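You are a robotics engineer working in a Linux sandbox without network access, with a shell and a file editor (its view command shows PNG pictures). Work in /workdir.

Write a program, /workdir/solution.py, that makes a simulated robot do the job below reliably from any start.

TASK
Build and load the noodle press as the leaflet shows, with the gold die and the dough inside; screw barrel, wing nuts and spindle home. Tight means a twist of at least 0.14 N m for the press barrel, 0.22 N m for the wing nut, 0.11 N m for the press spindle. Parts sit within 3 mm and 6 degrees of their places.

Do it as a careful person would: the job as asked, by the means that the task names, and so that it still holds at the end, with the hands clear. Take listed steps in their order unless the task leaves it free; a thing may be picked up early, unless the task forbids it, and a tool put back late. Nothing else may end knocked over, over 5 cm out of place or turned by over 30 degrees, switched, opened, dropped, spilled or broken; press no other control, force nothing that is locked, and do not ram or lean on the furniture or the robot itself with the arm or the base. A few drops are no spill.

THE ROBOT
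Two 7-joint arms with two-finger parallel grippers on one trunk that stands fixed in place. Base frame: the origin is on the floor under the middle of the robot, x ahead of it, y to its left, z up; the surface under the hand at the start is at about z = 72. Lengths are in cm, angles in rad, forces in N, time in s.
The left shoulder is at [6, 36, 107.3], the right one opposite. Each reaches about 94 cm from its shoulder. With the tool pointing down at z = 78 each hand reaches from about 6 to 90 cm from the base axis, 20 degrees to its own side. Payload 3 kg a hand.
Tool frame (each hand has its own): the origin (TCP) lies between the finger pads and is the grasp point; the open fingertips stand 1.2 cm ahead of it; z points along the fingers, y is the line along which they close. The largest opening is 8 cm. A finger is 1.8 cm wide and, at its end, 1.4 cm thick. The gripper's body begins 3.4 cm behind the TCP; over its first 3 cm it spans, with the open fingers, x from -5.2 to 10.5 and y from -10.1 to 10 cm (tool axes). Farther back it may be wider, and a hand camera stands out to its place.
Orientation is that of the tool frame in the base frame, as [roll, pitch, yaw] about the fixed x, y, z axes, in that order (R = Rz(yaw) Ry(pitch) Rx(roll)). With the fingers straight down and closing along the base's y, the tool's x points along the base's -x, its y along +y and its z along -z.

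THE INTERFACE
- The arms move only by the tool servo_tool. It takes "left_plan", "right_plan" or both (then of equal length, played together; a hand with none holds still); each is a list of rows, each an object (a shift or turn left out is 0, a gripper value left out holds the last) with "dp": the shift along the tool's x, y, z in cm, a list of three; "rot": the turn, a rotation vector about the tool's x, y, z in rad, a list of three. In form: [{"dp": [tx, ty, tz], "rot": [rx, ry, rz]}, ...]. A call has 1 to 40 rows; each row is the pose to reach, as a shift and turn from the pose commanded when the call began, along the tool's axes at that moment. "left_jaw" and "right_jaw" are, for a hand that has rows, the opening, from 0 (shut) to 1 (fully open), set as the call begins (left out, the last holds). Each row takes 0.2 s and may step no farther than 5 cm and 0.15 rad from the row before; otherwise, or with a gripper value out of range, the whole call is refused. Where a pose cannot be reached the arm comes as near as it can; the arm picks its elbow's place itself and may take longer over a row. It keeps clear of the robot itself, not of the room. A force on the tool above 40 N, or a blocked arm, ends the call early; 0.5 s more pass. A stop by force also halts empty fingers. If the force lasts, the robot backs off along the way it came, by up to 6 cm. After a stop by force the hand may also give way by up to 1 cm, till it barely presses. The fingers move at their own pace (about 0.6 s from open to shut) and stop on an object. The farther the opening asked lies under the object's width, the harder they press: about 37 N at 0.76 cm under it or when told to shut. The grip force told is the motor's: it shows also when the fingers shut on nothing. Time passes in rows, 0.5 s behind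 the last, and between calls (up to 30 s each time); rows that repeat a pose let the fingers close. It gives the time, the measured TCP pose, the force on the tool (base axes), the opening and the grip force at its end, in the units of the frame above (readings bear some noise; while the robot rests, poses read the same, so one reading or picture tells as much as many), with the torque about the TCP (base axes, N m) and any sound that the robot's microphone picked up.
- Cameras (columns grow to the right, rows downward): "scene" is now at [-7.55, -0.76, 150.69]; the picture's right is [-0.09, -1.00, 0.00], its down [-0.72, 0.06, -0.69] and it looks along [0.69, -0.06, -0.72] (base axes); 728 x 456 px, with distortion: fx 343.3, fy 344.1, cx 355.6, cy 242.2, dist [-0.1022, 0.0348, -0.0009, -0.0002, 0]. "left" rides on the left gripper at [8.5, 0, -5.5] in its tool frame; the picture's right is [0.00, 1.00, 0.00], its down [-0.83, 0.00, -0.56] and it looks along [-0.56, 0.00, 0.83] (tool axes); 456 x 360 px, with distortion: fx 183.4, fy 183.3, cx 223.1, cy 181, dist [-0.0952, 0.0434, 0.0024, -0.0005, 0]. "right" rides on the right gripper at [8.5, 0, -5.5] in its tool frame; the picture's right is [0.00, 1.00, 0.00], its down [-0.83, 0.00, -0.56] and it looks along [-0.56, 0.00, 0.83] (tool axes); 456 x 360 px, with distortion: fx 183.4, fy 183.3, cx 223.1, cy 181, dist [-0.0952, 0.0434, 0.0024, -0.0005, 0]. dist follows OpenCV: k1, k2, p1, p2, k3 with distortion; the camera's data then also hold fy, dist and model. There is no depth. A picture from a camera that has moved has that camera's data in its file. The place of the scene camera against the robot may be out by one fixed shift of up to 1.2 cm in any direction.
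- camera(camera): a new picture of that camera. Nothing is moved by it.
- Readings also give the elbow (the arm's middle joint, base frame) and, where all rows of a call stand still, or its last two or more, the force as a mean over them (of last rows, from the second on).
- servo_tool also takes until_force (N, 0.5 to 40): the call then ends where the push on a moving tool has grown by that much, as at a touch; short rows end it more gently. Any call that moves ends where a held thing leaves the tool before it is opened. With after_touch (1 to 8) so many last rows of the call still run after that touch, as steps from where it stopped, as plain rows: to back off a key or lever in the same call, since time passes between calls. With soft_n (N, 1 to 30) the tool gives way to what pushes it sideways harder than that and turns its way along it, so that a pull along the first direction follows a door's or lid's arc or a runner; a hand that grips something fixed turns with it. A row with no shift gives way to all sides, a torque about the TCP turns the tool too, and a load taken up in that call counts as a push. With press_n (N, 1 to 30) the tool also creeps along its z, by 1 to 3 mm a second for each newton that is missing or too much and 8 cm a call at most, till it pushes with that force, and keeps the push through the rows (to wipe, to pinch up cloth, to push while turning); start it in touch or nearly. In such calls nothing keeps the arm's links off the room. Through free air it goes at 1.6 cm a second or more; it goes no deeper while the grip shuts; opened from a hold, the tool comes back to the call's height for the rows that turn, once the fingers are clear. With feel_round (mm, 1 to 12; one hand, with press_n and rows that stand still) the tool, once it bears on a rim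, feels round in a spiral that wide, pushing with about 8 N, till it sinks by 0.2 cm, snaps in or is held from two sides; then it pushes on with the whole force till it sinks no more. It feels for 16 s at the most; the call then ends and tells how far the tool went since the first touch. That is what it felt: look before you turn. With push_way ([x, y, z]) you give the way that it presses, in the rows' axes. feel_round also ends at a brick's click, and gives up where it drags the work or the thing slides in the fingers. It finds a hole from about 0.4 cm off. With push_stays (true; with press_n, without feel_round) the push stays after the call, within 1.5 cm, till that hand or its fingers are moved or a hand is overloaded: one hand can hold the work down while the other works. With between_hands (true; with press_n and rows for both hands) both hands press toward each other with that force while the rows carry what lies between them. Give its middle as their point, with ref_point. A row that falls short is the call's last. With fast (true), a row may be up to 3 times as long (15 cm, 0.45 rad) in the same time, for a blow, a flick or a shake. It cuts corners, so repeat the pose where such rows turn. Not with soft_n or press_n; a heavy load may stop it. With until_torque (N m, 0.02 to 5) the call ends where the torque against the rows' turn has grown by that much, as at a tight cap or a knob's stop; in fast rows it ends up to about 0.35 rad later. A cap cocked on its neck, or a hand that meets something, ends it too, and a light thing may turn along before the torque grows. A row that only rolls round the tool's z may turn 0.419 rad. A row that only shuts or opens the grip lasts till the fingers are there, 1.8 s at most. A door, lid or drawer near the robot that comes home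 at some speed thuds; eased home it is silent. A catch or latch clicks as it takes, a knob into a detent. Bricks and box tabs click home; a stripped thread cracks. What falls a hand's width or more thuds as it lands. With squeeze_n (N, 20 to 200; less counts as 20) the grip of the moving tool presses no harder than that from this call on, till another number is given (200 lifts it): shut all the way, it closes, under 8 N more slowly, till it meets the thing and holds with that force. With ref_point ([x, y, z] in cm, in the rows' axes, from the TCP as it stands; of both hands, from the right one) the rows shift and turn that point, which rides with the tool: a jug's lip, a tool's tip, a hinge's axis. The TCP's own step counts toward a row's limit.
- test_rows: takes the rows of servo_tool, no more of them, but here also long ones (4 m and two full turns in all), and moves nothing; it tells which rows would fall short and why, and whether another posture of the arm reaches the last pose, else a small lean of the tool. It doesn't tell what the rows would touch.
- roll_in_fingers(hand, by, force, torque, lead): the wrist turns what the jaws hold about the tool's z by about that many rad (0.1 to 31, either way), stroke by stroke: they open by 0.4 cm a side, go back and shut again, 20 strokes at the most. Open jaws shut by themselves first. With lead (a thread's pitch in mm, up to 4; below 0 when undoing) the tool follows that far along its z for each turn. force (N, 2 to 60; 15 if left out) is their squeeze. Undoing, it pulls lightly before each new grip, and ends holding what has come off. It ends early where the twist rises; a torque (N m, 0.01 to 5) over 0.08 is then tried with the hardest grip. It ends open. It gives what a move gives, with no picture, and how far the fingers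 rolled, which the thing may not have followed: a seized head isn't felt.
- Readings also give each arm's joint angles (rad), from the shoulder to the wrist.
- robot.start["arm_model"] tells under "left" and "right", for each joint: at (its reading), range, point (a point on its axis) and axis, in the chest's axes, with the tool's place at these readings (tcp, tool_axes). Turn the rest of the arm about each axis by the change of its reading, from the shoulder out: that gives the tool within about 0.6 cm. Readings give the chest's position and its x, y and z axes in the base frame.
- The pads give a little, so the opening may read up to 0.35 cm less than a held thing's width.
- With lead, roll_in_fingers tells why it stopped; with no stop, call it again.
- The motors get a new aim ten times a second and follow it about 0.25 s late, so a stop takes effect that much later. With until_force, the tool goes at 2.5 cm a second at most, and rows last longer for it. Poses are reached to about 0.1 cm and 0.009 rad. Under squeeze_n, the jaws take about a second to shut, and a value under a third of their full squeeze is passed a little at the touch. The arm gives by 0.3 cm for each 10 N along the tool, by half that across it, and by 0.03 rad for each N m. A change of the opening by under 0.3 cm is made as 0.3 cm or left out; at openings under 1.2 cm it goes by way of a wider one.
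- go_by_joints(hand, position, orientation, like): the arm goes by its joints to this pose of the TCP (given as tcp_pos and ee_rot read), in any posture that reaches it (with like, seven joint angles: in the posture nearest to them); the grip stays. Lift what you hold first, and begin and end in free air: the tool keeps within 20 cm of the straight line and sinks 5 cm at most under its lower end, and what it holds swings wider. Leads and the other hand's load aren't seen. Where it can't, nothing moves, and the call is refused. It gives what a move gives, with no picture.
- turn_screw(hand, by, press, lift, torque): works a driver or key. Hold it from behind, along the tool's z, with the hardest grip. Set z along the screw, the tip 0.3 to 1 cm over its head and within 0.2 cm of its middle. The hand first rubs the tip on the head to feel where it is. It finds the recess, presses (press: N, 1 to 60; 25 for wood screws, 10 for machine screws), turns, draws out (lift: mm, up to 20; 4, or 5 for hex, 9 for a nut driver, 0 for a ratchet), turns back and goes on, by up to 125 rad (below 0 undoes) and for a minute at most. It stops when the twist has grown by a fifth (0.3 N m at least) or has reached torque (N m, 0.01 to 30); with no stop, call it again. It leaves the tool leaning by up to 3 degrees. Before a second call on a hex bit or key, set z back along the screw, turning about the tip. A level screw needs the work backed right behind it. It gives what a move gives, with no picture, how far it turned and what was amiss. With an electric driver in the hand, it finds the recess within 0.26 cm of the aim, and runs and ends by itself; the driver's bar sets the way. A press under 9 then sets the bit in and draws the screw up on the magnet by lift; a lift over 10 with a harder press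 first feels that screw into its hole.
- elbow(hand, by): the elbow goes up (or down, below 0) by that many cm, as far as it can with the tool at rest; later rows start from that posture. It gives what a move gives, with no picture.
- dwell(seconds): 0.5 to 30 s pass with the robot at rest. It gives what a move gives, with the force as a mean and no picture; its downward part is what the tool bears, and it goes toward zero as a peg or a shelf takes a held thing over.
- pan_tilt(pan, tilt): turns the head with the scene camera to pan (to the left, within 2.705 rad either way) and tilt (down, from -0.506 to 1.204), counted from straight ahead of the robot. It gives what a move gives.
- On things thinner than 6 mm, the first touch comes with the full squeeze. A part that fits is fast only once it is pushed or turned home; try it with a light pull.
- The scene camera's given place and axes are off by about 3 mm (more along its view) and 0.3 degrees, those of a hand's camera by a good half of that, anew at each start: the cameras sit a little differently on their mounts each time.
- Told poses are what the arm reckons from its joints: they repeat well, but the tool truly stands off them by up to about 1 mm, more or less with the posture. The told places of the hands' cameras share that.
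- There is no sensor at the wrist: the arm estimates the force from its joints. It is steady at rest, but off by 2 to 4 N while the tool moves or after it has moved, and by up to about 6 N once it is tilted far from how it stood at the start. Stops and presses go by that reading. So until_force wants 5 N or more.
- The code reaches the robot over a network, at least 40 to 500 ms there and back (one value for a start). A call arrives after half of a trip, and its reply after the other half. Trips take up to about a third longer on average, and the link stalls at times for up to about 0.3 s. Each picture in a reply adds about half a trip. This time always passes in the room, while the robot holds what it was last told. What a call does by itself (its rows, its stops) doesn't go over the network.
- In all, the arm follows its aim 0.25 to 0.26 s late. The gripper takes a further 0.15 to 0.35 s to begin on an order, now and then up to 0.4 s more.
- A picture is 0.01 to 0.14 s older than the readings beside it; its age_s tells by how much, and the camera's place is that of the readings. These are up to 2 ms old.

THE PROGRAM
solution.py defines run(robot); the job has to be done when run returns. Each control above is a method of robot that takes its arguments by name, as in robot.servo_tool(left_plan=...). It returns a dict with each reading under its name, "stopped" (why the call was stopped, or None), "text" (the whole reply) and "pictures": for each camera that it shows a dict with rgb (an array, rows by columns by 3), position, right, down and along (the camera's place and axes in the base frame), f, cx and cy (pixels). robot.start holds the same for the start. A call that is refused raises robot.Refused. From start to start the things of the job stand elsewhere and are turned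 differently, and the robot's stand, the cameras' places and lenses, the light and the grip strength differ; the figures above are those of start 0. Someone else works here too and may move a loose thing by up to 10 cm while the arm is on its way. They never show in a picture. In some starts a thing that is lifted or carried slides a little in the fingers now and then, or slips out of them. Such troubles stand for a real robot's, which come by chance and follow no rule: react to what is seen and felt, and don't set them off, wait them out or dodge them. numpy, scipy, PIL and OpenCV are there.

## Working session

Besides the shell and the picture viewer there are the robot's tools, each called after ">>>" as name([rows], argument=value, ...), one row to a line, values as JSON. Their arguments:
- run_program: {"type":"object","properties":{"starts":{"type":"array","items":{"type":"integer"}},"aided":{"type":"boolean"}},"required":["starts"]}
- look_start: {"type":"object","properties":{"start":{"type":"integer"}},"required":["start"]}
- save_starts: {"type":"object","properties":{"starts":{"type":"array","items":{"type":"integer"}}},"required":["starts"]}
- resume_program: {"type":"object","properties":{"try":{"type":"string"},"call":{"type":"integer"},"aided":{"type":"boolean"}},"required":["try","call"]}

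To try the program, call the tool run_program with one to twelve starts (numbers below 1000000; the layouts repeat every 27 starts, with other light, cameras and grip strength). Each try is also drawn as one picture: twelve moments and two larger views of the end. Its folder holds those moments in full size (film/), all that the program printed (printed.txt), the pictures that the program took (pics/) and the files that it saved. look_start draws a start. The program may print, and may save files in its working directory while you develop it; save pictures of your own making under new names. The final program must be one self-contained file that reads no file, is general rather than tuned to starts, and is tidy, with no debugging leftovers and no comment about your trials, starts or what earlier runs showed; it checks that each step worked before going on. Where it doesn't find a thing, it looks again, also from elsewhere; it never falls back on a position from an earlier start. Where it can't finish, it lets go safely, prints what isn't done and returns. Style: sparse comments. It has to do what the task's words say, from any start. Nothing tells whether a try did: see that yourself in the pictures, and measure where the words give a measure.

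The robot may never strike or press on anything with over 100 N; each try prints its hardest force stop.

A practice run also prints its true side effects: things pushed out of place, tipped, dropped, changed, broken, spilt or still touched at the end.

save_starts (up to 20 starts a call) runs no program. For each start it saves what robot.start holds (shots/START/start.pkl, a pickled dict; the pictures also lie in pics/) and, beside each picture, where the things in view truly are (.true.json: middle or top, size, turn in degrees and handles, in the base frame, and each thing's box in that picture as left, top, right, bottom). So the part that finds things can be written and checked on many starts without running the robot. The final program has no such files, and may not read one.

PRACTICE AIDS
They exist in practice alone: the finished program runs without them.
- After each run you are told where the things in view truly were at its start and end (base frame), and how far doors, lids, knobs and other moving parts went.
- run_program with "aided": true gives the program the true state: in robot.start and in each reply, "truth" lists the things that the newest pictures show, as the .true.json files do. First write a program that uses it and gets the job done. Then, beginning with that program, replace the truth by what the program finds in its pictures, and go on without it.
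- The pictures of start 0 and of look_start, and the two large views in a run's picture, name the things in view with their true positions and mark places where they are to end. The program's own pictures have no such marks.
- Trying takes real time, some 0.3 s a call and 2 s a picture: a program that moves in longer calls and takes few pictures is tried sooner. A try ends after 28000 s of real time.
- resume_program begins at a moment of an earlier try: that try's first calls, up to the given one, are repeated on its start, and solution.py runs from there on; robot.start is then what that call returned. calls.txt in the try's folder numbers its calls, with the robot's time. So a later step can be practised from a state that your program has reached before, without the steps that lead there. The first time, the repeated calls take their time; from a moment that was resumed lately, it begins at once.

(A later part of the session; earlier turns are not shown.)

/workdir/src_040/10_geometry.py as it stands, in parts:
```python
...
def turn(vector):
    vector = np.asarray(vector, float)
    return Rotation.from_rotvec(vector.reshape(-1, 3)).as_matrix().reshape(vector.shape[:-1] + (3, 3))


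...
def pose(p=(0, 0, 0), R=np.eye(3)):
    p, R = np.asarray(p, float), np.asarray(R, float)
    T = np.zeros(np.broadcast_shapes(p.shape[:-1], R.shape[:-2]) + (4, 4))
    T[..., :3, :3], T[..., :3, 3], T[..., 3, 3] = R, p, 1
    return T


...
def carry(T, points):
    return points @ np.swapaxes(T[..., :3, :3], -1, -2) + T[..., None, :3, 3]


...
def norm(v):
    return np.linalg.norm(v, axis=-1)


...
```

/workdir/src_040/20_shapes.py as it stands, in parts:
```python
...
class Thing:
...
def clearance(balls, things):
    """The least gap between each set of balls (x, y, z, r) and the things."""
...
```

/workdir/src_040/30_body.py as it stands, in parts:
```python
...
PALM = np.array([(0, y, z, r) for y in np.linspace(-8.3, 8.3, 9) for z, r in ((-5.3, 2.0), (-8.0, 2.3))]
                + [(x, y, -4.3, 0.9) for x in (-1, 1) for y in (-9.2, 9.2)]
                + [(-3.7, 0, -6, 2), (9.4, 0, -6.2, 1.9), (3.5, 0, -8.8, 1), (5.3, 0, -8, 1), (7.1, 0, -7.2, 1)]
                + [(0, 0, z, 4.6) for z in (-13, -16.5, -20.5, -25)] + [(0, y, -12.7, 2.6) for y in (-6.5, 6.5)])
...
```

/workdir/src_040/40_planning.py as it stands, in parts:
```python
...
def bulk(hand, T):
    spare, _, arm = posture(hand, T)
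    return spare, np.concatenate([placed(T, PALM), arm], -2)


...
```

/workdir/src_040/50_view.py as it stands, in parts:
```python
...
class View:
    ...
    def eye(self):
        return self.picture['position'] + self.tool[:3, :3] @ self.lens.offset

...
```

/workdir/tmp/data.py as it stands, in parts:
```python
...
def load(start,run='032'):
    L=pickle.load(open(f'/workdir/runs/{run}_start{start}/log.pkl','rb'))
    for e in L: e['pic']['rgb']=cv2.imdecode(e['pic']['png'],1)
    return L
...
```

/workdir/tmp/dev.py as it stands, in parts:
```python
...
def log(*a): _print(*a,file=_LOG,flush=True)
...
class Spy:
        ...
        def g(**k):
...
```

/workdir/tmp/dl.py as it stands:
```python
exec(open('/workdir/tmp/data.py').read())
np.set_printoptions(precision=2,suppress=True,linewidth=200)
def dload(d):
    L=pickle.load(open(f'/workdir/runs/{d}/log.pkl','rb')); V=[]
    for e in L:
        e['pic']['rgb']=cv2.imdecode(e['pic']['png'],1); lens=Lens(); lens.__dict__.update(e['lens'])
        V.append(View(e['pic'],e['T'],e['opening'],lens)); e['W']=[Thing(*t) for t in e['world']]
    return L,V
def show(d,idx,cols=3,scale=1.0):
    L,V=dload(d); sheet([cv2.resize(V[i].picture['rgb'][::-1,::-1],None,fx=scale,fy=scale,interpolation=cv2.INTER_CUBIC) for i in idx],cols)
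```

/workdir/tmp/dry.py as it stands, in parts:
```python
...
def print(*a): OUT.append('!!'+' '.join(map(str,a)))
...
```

```bash
cd /workdir && grep -v "stroke\|more screw\|survey\|again\|elbow\|out of reach" runs/040_start24/log.txt | cut -c1-200 | head -50; cat > tmp/t18.py <<'EOF'
import sys
exec(open('/workdir/tmp/dl.py').read())
st=pickle.load(open('shots/7/start.pkl','rb')); AM=st['arm_model']
def fk(hand,q):
    m=AM[hand]; T=np.eye(4); pts=[]
    for p,ax,at,a in zip(m['point'],m['axis'],m['at'],q):
        p=np.array(p,float); pts.append(carry(T,p[None])[0]+[0,0,107.3])
        T=T@pose(p,turn(np.array(ax)*(a-at)))@pose(-p)
    return pts
for d in ('040_start24','039_start4','036_start4','040_start7','036_start17'):
    try: L=pickle.load(open(f'runs/{d}/log.pkl','rb')); R=pickle.load(open(f'runs/{d}/readings.pkl','rb'))
    except Exception as e: print(d,e); continue
    for r in R:
        if 'blocked' in (r['stopped'] or ''):
            W=[Thing(*t) for t in max((e for e in L if e['call']<r['call']),key=lambda e:e['call'])['world']]
            T=pose(r['tcp_pos'],Rotation.from_euler('xyz',r['ee_rot']).as_matrix())
            spare,balls=bulk(r['hand'],T[None]); g=np.array([[clearance(b[None,None],[t])[0] for b in balls[0]] for t in W])
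            i,j=np.unravel_index(g.argmin(),g.shape); w=fk(r['hand'],r['joint angles'])[5]
            stand=[t for t in W if t.kind=='stand'][0]; tops=carry(stand.T,np.array([[-7,0,18.25],[7,0,18.25]]))
            print(d,r['call'],T[:3,3],'gap %.1f'%g.min(),W[i].kind,j-len(PALM),'j6 %.2f'%r['joint angles'][5],'wrist',w,'err',w-balls[0][len(PALM)+1][:3],'to posts',norm(tops-w),r['contact_force'])
EOF
python3 tmp/t18.py
```

```text
  24 #18 v7 board board 0.85 [72.93 -8.07 72.6 ] t0 ERR [-0.07 -0.07 -1.1 ] t0
  59 #21 v8 stand stand 0.66 [77.52 -7.96 72.65] t0 y-89.9 ERR [0.02 0.04] t0 y-90 216.52
  72 #27 v8 shift stand 1.27 [0.8, 1.7, 3.0] [0.05 0.26 0.05] [-2.06 -2.1   0.  ]
  81 #34 v10 stand stand 0.66 [75.94 -9.74 72.74] t0 y-86.0 ERR [-0.06  0.06] t0 y-86 730.66
  87 #37 v11 look nut 0.73 [86.05 -7.9  73.55] t98 ERR [-0.05 -0.    0.15] t90 y78
  90 #39 v12 both nut 0.71 [86.09 -7.93 73.42] t90 ERR [-0.01 -0.03  0.02] t90 y78 0.72 0.70
  90 #39 v12 move nut 36.89 [86.09 -7.93 73.42] t90 right hold((0, 0, 0.75), 3.7, 'tip up') [ 62.48 -23.53  74.2 ]
   > stop: stopped in row 11 (right hand): the arm was blocked; the commanded pose is now the measured one
   > stop: stopped in row 7 (right hand): the arm was blocked (hand on something outside); the commanded pose is now the measured one
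   > stop: stopped in row 7 (right hand): the arm was blocked (hand on something outside); the commanded pose is now the measured one
!! preparation: the fingers did not get down beside the nut
 109 #46 v13 look nut 0.73 [86.08 -7.87 73.57] t98 ERR [-0.12  0.03  0.17] t90 y78
 112 #48 v14 both nut 0.70 [86.1  -7.93 73.42] t90 ERR [-0.1  -0.03  0.02] t90 y78 0.73 0.68
 112 #48 v14 move nut 41.95 [86.1  -7.93 73.42] t90 right hold((0, 0, 0.75), 3.7, 'tip up') [ 61.   -25.52  74.2 ]
   > stop: stopped in row 11 (right hand): the arm was blocked (hand on something outside); the commanded pose is now the measured one
   > stop: stopped in row 6 (right hand): the arm was blocked (hand on something outside); the commanded pose is now the measured one
   > stop: stopped in row 6 (right hand): the arm was blocked (hand on something outside); the commanded pose is now the measured one
!! preparation: the fingers did not get down beside the nut
 132 #55 v15 look nut 0.73 [86.02 -7.91 73.51] t102 ERR [-0.18 -0.01  0.11] t90 y78
 134 #57 v16 both nut 0.71 [86.12 -7.94 73.42] t90 ERR [-0.08 -0.04  0.02] t90 y78 0.72 0.69
 134 #57 v16 move nut 48.88 [86.12 -7.94 73.42] t90 right hold((0, 0, 0.75), 3.7, 'tip up') [ 61.   -25.53  74.2 ]
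   > stop: stopped in row 10 (right hand): the arm was blocked (hand on something outside); the commanded pose is now the measured one
   > stop: stopped in row 8 (right hand): the arm was blocked (hand on something outside); the commanded pose is now the measured one
   > stop: stopped in row 6 (right hand): the arm was blocked (hand on something outside); the commanded pose is now the measured one
!! preparation: the fingers did not get down beside the nut
 171 #80 v24 board board 0.91 [72.98 -8.08 72.6 ] t0 ERR [-0.02 -0.08 -1.1 ] t0
 171 #80 v24 stand stand 0.64 [ 76.07 -10.    72.64] t0 y-84.9 ERR [-0.03 -0.1 ] t0 y-85 1833.51
 213 #85 v25 look nut 0.74 [86.04 -7.88 73.49] t102 ERR [-0.16  0.02  0.09] t90 y78
 217 #88 v26 both nut 0.70 [86.12 -7.95 73.42] t90 ERR [-0.08 -0.05  0.02] t90 y78 0.72 0.67
 217 #88 v26 move nut 55.80 [86.12 -7.95 73.42] t90 right hold((0, 0, 0.75), 3.7, 'tip up') [ 61.   -25.53  74.2 ]
 227 #91 v26 grip nut 3.67 26.00 [ 0.01 -0.04  0.02]
   > stop: stopped in row 2 (right hand): the held thing left the tool; the commanded pose is now the measured one
!! preparation: the nut slipped in the fingers
 232 #95 v27 lost nut 0.73 [86.94 -8.22 73.3 ] t123 ERR [-0.06 -0.02  0.  ] t123 y93 [np.float64(0.7268707509575584)]
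 232 #95 v27 both nut 0.00
 265 #101 v29 doubt nut 0.68 [86.96 -8.23 73.3 ] t123 ERR [-0.04 -0.03  0.  ] t123 y93
!! preparation: there is no way to take the nut
 283 #102 v29 both nut 0.00
 316 #109 v31 doubt nut 0.69 [86.96 -8.25 73.3 ] t123 ERR [-0.04 -0.05  0.  ] t123 y93
!! preparation: there is no way to take the nut
 341 #110 v31 both nut 0.00
 374 #116 v33 doubt nut 0.68 [86.97 -8.25 73.3 ] t123 ERR [-0.03 -0.05  0.  ] t123 y93
!! preparation: there is no way to take the nut
 421 #134 v41 board board 0.90 [72.97 -8.09 72.6 ] t0 ERR [-0.03 -0.09 -1.1 ] t0
 421 #134 v41 stand stand 0.64 [ 76.06 -10.    72.66] t0 y-85.0 ERR [-0.04 -0.1 ] t0 y-85 1837.45
 421 #134 v41 both nut 0.00
 467 #141 v43 doubt nut 0.69 [86.95 -8.25 73.38] t123 ERR [-0.05 -0.05  0.08] t123 y93
!! preparation: there is no way to take the nut
== cup at call 141
 490 #143 v44 look cup 0.96 [ 64.6  -39.42  74.4 ] t0 ERR [-0.   -0.02  0.  ] t0
040_start24 41 [87.18 -7.47 76.65] gap 1.3 stand -5 j6 0.45 wrist [ 70.77 -13.68  90.61] err [ 0.69 -1.08  0.27] to posts [11.88  6.43] [-0.4, -1.3, -1.2]
040_start24 42 [87.4  -7.33 76.68] gap 1.2 stand -5 j6 0.45 wrist [ 70.85 -13.57  90.59] err [ 0.68 -1.02  0.44] to posts [11.75  6.42] [-0.3, -0.3, -0.8]
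040_start24 43 [87.4  -7.28 76.71] gap 1.2 stand -5 j6 0.45 wrist [ 70.91 -13.65  90.46] err [ 0.75 -1.1   0.3 ] to posts [11.81  6.34] [-0.5, -0.4, -1.9]
040_start24 50 [87.35 -7.71 76.95] gap 1.5 stand -5 j6 0.45 wrist [ 70.9  -14.    90.86] err [ 0.76 -1.15  0.36] to posts [12.13  6.16] [0.1, -0.7, -2.0]
040_start24 51 [87.47 -7.42 76.63] gap 1.3 stand -5 j6 0.46 wrist [ 71.01 -13.69  90.55] err [ 0.72 -1.14  0.34] to posts [11.8   6.22] [1.4, -0.1, -1.0]
040_start24 52 [87.37 -7.36 76.57] gap 1.3 stand -5 j6 0.45 wrist [ 70.88 -13.73  90.38] err [ 0.72 -1.15  0.3 ] to posts [11.9   6.33] [1.8, -1.2, -2.4]
040_start24 59 [87.04 -7.52 76.45] gap 1.3 stand -5 j6 0.45 wrist [ 70.76 -13.91  90.53] err [ 0.79 -1.24  0.36] to posts [12.1   6.33] [-0.4, -1.3, -2.0]
040_start24 60 [87.64 -7.56 76.65] gap 1.5 stand -5 j6 0.46 wrist [ 71.11 -13.89  90.48] err [ 0.75 -1.2   0.37] to posts [11.96  6.04] [0.1, -0.3, -0.9]
040_start24 61 [87.32 -7.48 76.4 ] gap 1.3 stand -5 j6 0.45 wrist [ 70.92 -13.86  90.36] err [ 0.8  -1.18  0.44] to posts [12.    6.23] [0.0, -1.0, -1.7]
039_start4 68 [87.49 -4.1  78.48] gap 1.0 stand -2 j6 0.44 wrist [ 70.64 -11.35  91.38] err [ 0.68 -1.07  0.24] to posts [12.41  6.  ] [-0.4, 0.4, -1.1]
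039_start4 69 [87.66 -3.79 78.32] gap 1.2 stand -2 j6 0.45 wrist [ 70.73 -11.1   91.14] err [ 0.66 -1.05  0.26] to posts [12.14  6.01] [-1.9, 2.3, -2.6]
039_start4 70 [87.81 -3.58 78.23] gap 1.2 stand -5 j6 0.45 wrist [ 70.78 -10.97  90.78] err [ 0.65 -1.06  0.17] to posts [11.99  6.03] [-3.5, 2.9, -0.8]
039_start4 119 [87.87 -3.9  77.27] gap 0.9 stand -5 j6 0.44 wrist [ 70.69 -11.31  89.68] err [ 0.83 -1.15  0.48] to posts [13.06  6.04] [-1.9, 0.7, -0.7]
039_start4 120 [87.8  -3.82 76.48] gap 0.8 stand -5 j6 0.44 wrist [ 70.62 -11.25  88.89] err [ 0.82 -1.1   0.51] to posts [13.12  6.32] [-0.8, 2.3, -1.1]
039_start4 121 [87.72 -4.14 75.35] gap 0.8 stand -5 j6 0.44 wrist [ 70.5  -11.38  87.81] err [ 0.78 -0.96  0.52] to posts [13.49  6.81] [-1.2, 1.6, -1.1]
039_start4 129 [87.68 -4.36 74.33] gap 0.8 stand -5 j6 0.46 wrist [ 70.29 -11.23  86.82] err [ 0.59 -0.76  0.44] to posts [13.69  7.51] [-0.1, 1.8, 0.5]
036_start4 [Errno 2] No such file or directory: 'runs/036_start4/readings.pkl'
040_start7 65 [89.19 -9.7  80.59] gap 1.4 stand 1 j6 0.35 wrist [ 71.7  -16.59  92.91] err [ 0.69 -1.39  0.26] to posts [11.96  5.9 ] [2.9, 2.4, 0.4]
040_start7 69 [89.59 -9.29 80.79] gap 1.4 stand 1 j6 0.35 wrist [ 71.92 -16.38  92.68] err [ 0.7  -1.44  0.2 ] to posts [11.65  5.77] [1.2, 2.0, -0.4]
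040_start7 73 [89.53 -9.36 80.9 ] gap 1.4 stand 1 j6 0.35 wrist [ 71.9  -16.46  92.85] err [ 0.74 -1.46  0.25] to posts [11.75  5.8 ] [1.8, 0.3, 1.8]
036_start17 [Errno 2] No such file or directory: 'runs/036_start17/readings.pkl'
```

```bash
cd /workdir && cat tmp/sub.py && grep -n "standing\|STANDING_HOLDS\|LYING_HOLDS\|tip up\|upright" src/*.py | grep -v "^src/40"; python3 tmp/droptest.py barrel piston cup 2>&1 | cut -c1-700
```

```text
def sub(f,a,b,n=1):
    f='/workdir/'+f if f.startswith(('tmp','src')) else f
    s=open(f).read(); assert s.count(a)>=1,(f,a)
    if n==1: assert s.count(a)==1,(f,a,s.count(a))
    open(f,'w').write(s.replace(a,b))
G0,SH,B,P,V,F,H,C,G,S=['src/'+x for x in '10_geometry.py 20_shapes.py 30_body.py 40_planning.py 50_view.py 55_find.py 60_hand.py 70_cell.py 75_handling.py 80_steps.py'.split()]
src/75_handling.py:123:def upright_at(T, p):
src/75_handling.py:130:        hand.go(shifted(upright_at(resting, block.p + 3.3 * Z) @ inv(hand.load.T), 4.6 * Z))
src/75_handling.py:136:        seat = upright_at(resting, block.p + 3.3 * Z)
src/80_steps.py:185:    move = plan_move(taken, cell.obstacles(), [grasp], standing(taken))
/workdir/tmp/droptest.py:27: RuntimeWarning: invalid value encountered in arccos
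  out.append((m.cost if m else -1,'(%.0f,%.0f)t%.0f'%(d[0],d[1],np.degrees(np.arccos(t.up[2])))))
cup 9s none: 21 ['(-2,-2)t180', '(-3,-2)t180', '(-4,8)t180', '(-4,9)t180', '(-5,-8)t180', '(10,-7)t0', '(10,12)t180', '(11,7)t180', '(12,6)t86', '(13,1)t86', '(14,-8)t0', '(14,8)t86', '(3,-4)t180', '(5,-4)t0', '(5,10)t86', '(5,6)t86', '(8,-15)t180', '(8,6)t86', '(9,-10)t86', '(9,4)t0', '(9,8)t86'] hard: []
barrel 12s none: 29 ['(-1,-13)t180', '(-1,-16)t97', '(-10,-12)t180', '(-10,1)t97', '(-10,10)t180', '(-10,10)t180', '(-11,-0)t97', '(-11,-13)t180', '(-4,-13)t180', '(-4,-16)t97', '(1,-12)t180', '(1,12)t180', '(10,12)t180', '(11,7)t180', '(12,6)t97', '(13,-11)t180', '(13,1)tnan', '(13,8)tnan', '(14,8)t97', '(5,-4)t0', '(5,10)t97', '(5,3)t0', '(5,6)t97', '(7,-10)t97', '(8,-15)t180', '(9,-10)t97', '(9,4)t0', '(9,5)t180', '(9,8)t97'] hard: []
piston 14s none: 27 ['(-10,1)t109', '(-11,-0)t109', '(-4,8)t180', '(-5,-8)t180', '(1,-12)t180', '(1,-9)t180', '(10,-7)t0', '(10,12)t180', '(11,7)t180', '(12,6)t109', '(13,-11)t180', '(13,1)t109', '(14,-8)t0', '(14,8)t109', '(2,-5)t180', '(3,-4)t180', '(4,11)t180', '(5,-4)t0', '(5,6)t109', '(5,9)t0', '(6,9)t180', '(7,-10)t109', '(7,1)t0', '(8,-15)t180', '(9,-10)t109', '(9,4)t0', '(9,8)t109'] hard: []
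```

```bash
cd /workdir && wc -l src/*.py && cat src/10_geometry.py src/20_shapes.py src/30_body.py
```

```text
    95 src/10_geometry.py
   146 src/20_shapes.py
    53 src/30_body.py
   383 src/40_planning.py
   192 src/50_view.py
   191 src/55_find.py
   239 src/60_hand.py
   244 src/70_cell.py
   325 src/75_handling.py
   241 src/80_steps.py
  2109 total
"""Builds and loads the noodle press. Lengths in cm, angles in rad, poses as 4 x 4 matrices in the base frame."""
import itertools
from collections import namedtuple
from functools import cached_property

import cv2
import numpy as np
from scipy.spatial.transform import Rotation

X, Y, Z = np.eye(3)
DOWN = np.diag([-1.0, 1.0, -1.0])
TABLE, TABLE_EDGE = 72.0, 54.0


class Trouble(Exception):
    """A step did not work this time."""


class Lost(Trouble):
    """Things are not where they were thought to be."""


# ---------------------------------------------------------------- geometry

def turn(vector):
    vector = np.asarray(vector, float)
    return Rotation.from_rotvec(vector.reshape(-1, 3)).as_matrix().reshape(vector.shape[:-1] + (3, 3))


def rotvec(R):
    return Rotation.from_matrix(R[..., :3, :3]).as_rotvec()


def pose(p=(0, 0, 0), R=np.eye(3)):
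    p, R = np.asarray(p, float), np.asarray(R, float)
    T = np.zeros(np.broadcast_shapes(p.shape[:-1], R.shape[:-2]) + (4, 4))
    T[..., :3, :3], T[..., :3, 3], T[..., 3, 3] = R, p, 1
    return T


def inv(T):
    return np.linalg.inv(T)


def carry(T, points):
    return points @ np.swapaxes(T[..., :3, :3], -1, -2) + T[..., None, :3, 3]


def shifted(T, by):
    return pose(T[..., :3, 3] + by, T[..., :3, :3])


def spin(angle):
    return pose(R=turn(np.multiply.outer(angle, Z)))


def dot(a, b):
    return np.sum(a * b, -1)


def norm(v):
    return np.linalg.norm(v, axis=-1)


def unit(v):
    return v / np.maximum(norm(v), 1e-9)[..., None]


def across(v, axis):
    return v - dot(v, axis)[..., None] * axis


def level(angle):
    return np.stack([np.cos(angle), np.sin(angle), np.zeros_like(angle, float)], -1)


def wrap(angle, period=2 * np.pi):
    return (angle + period / 2) % period - period / 2


def swing(a, b):
    """Rotation vector of the shortest turn from direction a to direction b."""
    axis = np.cross(a, b)
    axis = np.where(norm(axis)[..., None] > 1e-6, axis, np.cross(a, [0.6, 0.8, 0]))
    return unit(axis) * np.arccos(np.clip(dot(a, b), -1, 1))[..., None]


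def heading(T):
    return np.arctan2(T[..., 1, 0], T[..., 0, 0])


def tool(p, yaw, lean=(0, 0, 0)):
    return pose(p, turn(lean) @ turn(np.multiply.outer(yaw, Z)) @ DOWN)


# ---------------------------------------------------------------- shapes of the kit

class Solid:
    """A convex prism along its frame's z; a round one may taper."""

    def __init__(self, outline, z0, z1, frame=pose(), taper=1.0, is_round=False):
        outline = np.asarray(outline, float)
        low = np.c_[outline * taper, np.full(len(outline), z0)]
        high = np.c_[outline, np.full(len(outline), z1)]
        sides = unit(np.cross(np.roll(high, -1, 0) - high, high - low))
        edges = []
        for i in range(len(outline)):
            j = (i + 1) % len(outline)
            edges += [(high[i], high[j], sides[i], Z, True), (low[i], low[j], sides[i], -Z, True),
                      (low[j], high[j], sides[i], sides[j], not is_round)]
        self.edges = [(*carry(frame, np.array(e[:2])), frame[:3, :3] @ e[2], frame[:3, :3] @ e[3], e[4]) for e in edges]
        self.normals = np.vstack([sides, Z, -Z]) @ frame[:3, :3].T
        self.offsets = dot(self.normals, carry(frame, np.vstack([high, high[0], low[0]])))
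        self.corners = carry(frame, np.vstack([low, high]))
        lo, hi = high.min(0) - [0, 0, z1 - z0], high.max(0)
        self.to_local, self.half, self.is_round = inv(frame @ pose((lo + hi) / 2)), (hi - lo) / 2, is_round

    def inside(self, count):
        middle = self.corners.mean(0)
        rim = (self.corners + np.multiply.outer([0, 0.25, 0.5, 0.75], np.roll(self.corners, 1, 0) - self.corners)).reshape(-1, 3)
        return middle + 0.7 * (rim[::1 + len(rim) // count] - middle)

    def distance(self, points):
        q = np.abs(carry(self.to_local, points))
        q = np.c_[np.hypot(q[:, 0], q[:, 1]), q[:, 2]] - self.half[1:] if self.is_round else q - self.half
        return norm(np.maximum(q, 0)) + np.minimum(q.max(1), 0)

    def hides(self, points, eye, grown):
        gap = points @ self.normals.T - self.offsets - grown
        rate = (eye - points) @ self.normals.T
        t = -gap / np.where(np.abs(rate) < 1e-9, 1e-9, rate)
        return np.where(rate < -1e-9, t, 0).max(1).clip(0) < np.where(rate < -1e-9, 1, t).min(1)


def ring(r, n=24):
    return r * level(np.arange(n) * 2 * np.pi / n)[:, :2]


def disc(r, z0, z1, x=0.0, r0=None):
    return Solid(ring(r * 1.005), z0, z1, pose([x, 0, 0]), (r0 or r) / r, True)


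def slab(sx, sy, z0, z1, x=0.0, y=0.0):
    return Solid(np.array([[1, 1], [-1, 1], [-1, -1], [1, -1]]) * [sx / 2, sy / 2], z0, z1, pose([x, y, 0]))


def mouth(r, z, x=0.0, facing=1):
    """The edge of a hole in a flat face."""
    points = np.c_[ring(r * 1.015, 12) + [x, 0], np.full(12, z)]
    return [(a, b, facing * Z, facing * Z, True) for a, b in zip(points, np.roll(points, -1, 0))]


class Shape:
    def __init__(self, solids, mouths=(), spacing=0.4, tinted=1):
        self.solids = solids
        rows = []
        for a, b, n1, n2, sharp in sum([s.edges for s in solids] + list(mouths), []):
            count = max(1, round(norm(b - a) / spacing))
            for k in range(count):
                rows.append([*(a + (b - a) * (k + 0.5) / count), *unit(b - a), *n1, *n2, sharp, norm(b - a) / count])
        rows = np.array(rows)
        self.points, self.tangents, self.faces1, self.faces2 = (rows[:, i:i + 3] for i in (0, 3, 6, 9))
        self.sharp, self.lengths = rows[:, 12] > 0, rows[:, 13]
        self.corners = np.vstack([s.corners for s in solids])
        self.radius = norm(self.corners).max()
        self.core = np.vstack([solid.inside(33 // tinted) for solid in solids[:tinted]])
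        chosen, gap = [], np.full(len(rows), 9.0)
        while gap.max() > 1.0:
            chosen.append(self.points[gap.argmax()])
            gap = np.minimum(gap, norm(self.points - chosen[-1]))
        self.hull = np.array(chosen)


def wing(side):
    outline = np.array([(0.7, 0.2), (1.1, 0.3), (1.9, 1.1), (1.9, 2.1), (1.2, 2.1), (0.7, 1.2)]) - [0, 1.05]
    return Solid(outline, -0.17, 0.17, spin(np.pi * (side < 0)) @ pose(R=turn(X * np.pi / 2)))


def holes(r, z0, z1, xs=(0,)):
    return [mouth(r, z, x, facing) for x in xs for z, facing in ((z0, -1), (z1, 1))]


POST = 7.0
SHAPES = {
    'board': Shape([slab(63.9, 29.9, -0.6, 0)], spacing=2),
    'rails': Shape([slab(0.96, 15.9, 0, 1.2, x) for x in (-4.5, 4.5)], spacing=1),
    'block': Shape([slab(5, 5, 0, 2.75)], [mouth(0.69, 2.75)]),
    'leaflet': Shape([slab(44, 19.3, 0, 0.5, y=9.3),
                      Solid([(22, 30), (-22, 30), (-22, 0), (22, 0)], -0.3, 0.4, pose(R=turn(X * 1.1)))], spacing=3),
    'stand': Shape([slab(19.92, 10.92, 0, 1.2), disc(2.9, 1.1, 1.2)]
                   + [disc(r, z0, z1, x) for x in (-POST, POST)
                      for r, z0, z1 in ((0.93, 1.2, 6.55), (0.64, 6.55, 15.55), (0.36, 15.55, 18.25))], spacing=0.6),
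    'cup': Shape([disc(2.86, -1.85, 1.75, r0=2.5)], [mouth(2.58, 1.75)]),
    'bridge': Shape([slab(17.56, 5.78, -0.8, 0.15), disc(2.16, 0.15, 0.75)],
                    [mouth(1.85, 0.75), *holes(0.71, -0.8, 0.15, (-POST, POST))], spacing=0.6),
    'die': Shape([disc(1.76, -0.5, 0.42)]),
    'ribbon die': Shape([disc(1.76, -0.5, 0.42)]),
    'barrel': Shape([disc(2.65, -2.9, -1.65), disc(2.04, -1.65, 2.87)], [mouth(1.77, 2.87), mouth(2.2, -2.9, facing=-1)], tinted=2),
    'dough': Shape([disc(1.43, -1.55, 1.4)]),
    'piston': Shape([disc(1.6, -1.45, -0.5), disc(0.87, -0.5, 1.38)]),
    'yoke': Shape([slab(17.54, 2.97, -0.6, 0.55)], holes(0.46, -0.6, 0.55, (-POST, POST)) + holes(0.63, -0.6, 0.55), spacing=0.6),
    'nut': Shape([disc(0.8, -1.05, 0.06), wing(1), wing(-1)], holes(0.4, -1.05, 0.06), spacing=0.3, tinted=3),
    'spindle': Shape([Solid(ring(2.24, 6)[:, ::-1] * [-1, 1], 1.58, 3.1), disc(0.52, -3.1, 1.58)]),
    'elbow room': Shape([disc(6, -2, 2)], spacing=3),
    'pads': Shape([slab(1.73, 0.92, -0.47, 1.04, y=y) for y in (-4.46, 4.46)], spacing=0.2),
    'finger': Shape([slab(1.8, 1.45, -0.5, 1.1, y=0.68),
                     Solid([(1.4, 0.1), (0.9, -0.4), (2.1, -3.5), (3.7, -3.5), (3.0, -1.5)], -0.95, 0.95, pose(R=np.array([Y, Z, X]).T))]),
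}


class Thing:
    def __init__(self, kind, T):
        self.kind, self.shape, self.T = kind, SHAPES[kind], T
        self.tried_grasps, self.confirmed = [], False

    @property
    def p(self):
        return self.T[:3, 3]

    @property
    def up(self):
        """The vertical in the thing's own axes."""
        return self.T[2, :3]


def clearance(balls, things):
    """The least gap between each set of balls (x, y, z, r) and the things."""
    flat = balls.reshape(-1, 4)
    gaps = np.full(len(flat), 3.0)
    for thing in things:
        corners = carry(thing.T, thing.shape.corners)
        near = np.flatnonzero(flat[:, 2] - flat[:, 3] < corners[:, 2].max() + 3)
        outside = np.maximum(corners.min(0) - flat[near, :3], flat[near, :3] - corners.max(0)).max(1)
        near = near[outside < flat[near, 3] + 3]
        if len(near):
            local = carry(inv(thing.T), flat[near, :3])
            for solid in thing.shape.solids:
                gaps[near] = np.minimum(gaps[near], solid.distance(local) - flat[near, 3])
    return gaps.reshape(balls.shape[:-1]).min(-1)


# ---------------------------------------------------------------- the arm's reach and bulk

SIDES = {'right': 1, 'left': -1}
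UPPER_ARM, FOREARM, WRIST_OFFSET, WRIST_BACK = 32.66, 39.28, 8.8, 20.7
ROLL_RANGE = (-3.45, 1.9)
TIP = 1.25
PALM = np.array([(0, y, z, r) for y in np.linspace(-8.3, 8.3, 9) for z, r in ((-5.3, 2.0), (-8.0, 2.3))]
                + [(x, y, -4.3, 0.9) for x in (-1, 1) for y in (-9.2, 9.2)]
                + [(-3.7, 0, -6, 2), (9.4, 0, -6.2, 1.9), (3.5, 0, -8.8, 1), (5.3, 0, -8, 1), (7.1, 0, -7.2, 1)]
                + [(0, 0, z, 4.6) for z in (-13, -16.5, -20.5, -25)] + [(0, y, -12.7, 2.6) for y in (-6.5, 6.5)])
FINGER = np.array([(x, y, z, 0.45) for x in (-0.45, 0.45) for y in (0.45, 0.95) for z in (0.8, 0.0)]
                  + [(0, 1.1, -1.2, 0.95), (0, 1.6, -2.5, 1.05)])
TIPS = np.array([(x, y, TIP, 0) for x in (-0.9, 0.9) for y in (0, 1.4)])


def paired(balls, opening):
    """Both fingers' balls at each opening."""
    one = balls + np.multiply.outer(np.asarray(opening) / 2, [0, 1, 0, 0])[..., None, :]
    return np.concatenate([one, one * [1, -1, 1, 1]], -2)


def placed(T, balls):
    centres = carry(T, balls[..., :3])
    return np.concatenate([centres, np.broadcast_to(balls[..., 3:], centres.shape[:-1] + (1,))], -1)


def posture(hand, T):
    """For tool poses: the reach to spare, the last joint's angle and the balls of wrist and forearm."""
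    side = SIDES[hand]
    shoulder = np.array([6, -36 * side, 107.3])
    x, z = T[..., :3, 0], T[..., :3, 2]
    joint = T[..., :3, 3] - WRIST_BACK * z
    back = unit(across(shoulder - joint, z))
    for settled in (False, True):
        wrist = joint + WRIST_OFFSET * back
        span, line = norm(wrist - shoulder), unit(wrist - shoulder)
        bend = np.arccos(np.clip((span ** 2 + FOREARM ** 2 - UPPER_ARM ** 2) / (2 * span * FOREARM), -1, 1)) + 0.21
        forearm = np.cos(bend)[..., None] * line - np.sin(bend)[..., None] * unit(across(Z, line))
        if not settled:
            back = -unit(across(forearm + line, z))
    in_plane = np.hypot(dot(line, back), dot(line, z))
    pitch = np.arctan2(-dot(line, back), dot(line, z)) - np.arccos(np.clip(np.cos(bend) / in_plane, -1, 1))
    roll = wrap(side * np.arctan2(dot(np.cross(back, x), z), dot(back, x)) + 0.785) - 0.785
    spare = np.minimum.reduce([UPPER_ARM + FOREARM - 0.15 - span, 10 * (pitch + 0.45),
                               10 * (roll - ROLL_RANGE[0]), 10 * (ROLL_RANGE[1] - roll)])
    inner = side * np.cross(z, back)
    links = [(wrist - b * back + i * inner - f * forearm, r) for b, i, f, r in (
        (4.4, 0, 0, 5.0), (0, 0, 0, 5.4), (0, 4, 0, 5.6), (0, 8, 0, 5.2), (0, 8.5, 6, 3.6), (0, 8.5, 11, 3.4),
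        (0, 6, 17, 4.4), (0, 0, 23, 6.2), (0, 0, 31, 6.2))]
    balls = np.stack([np.concatenate([c, np.full(c.shape[:-1] + (1,), r)], -1) for c, r in links], -2)
    return spare, roll, balls
```

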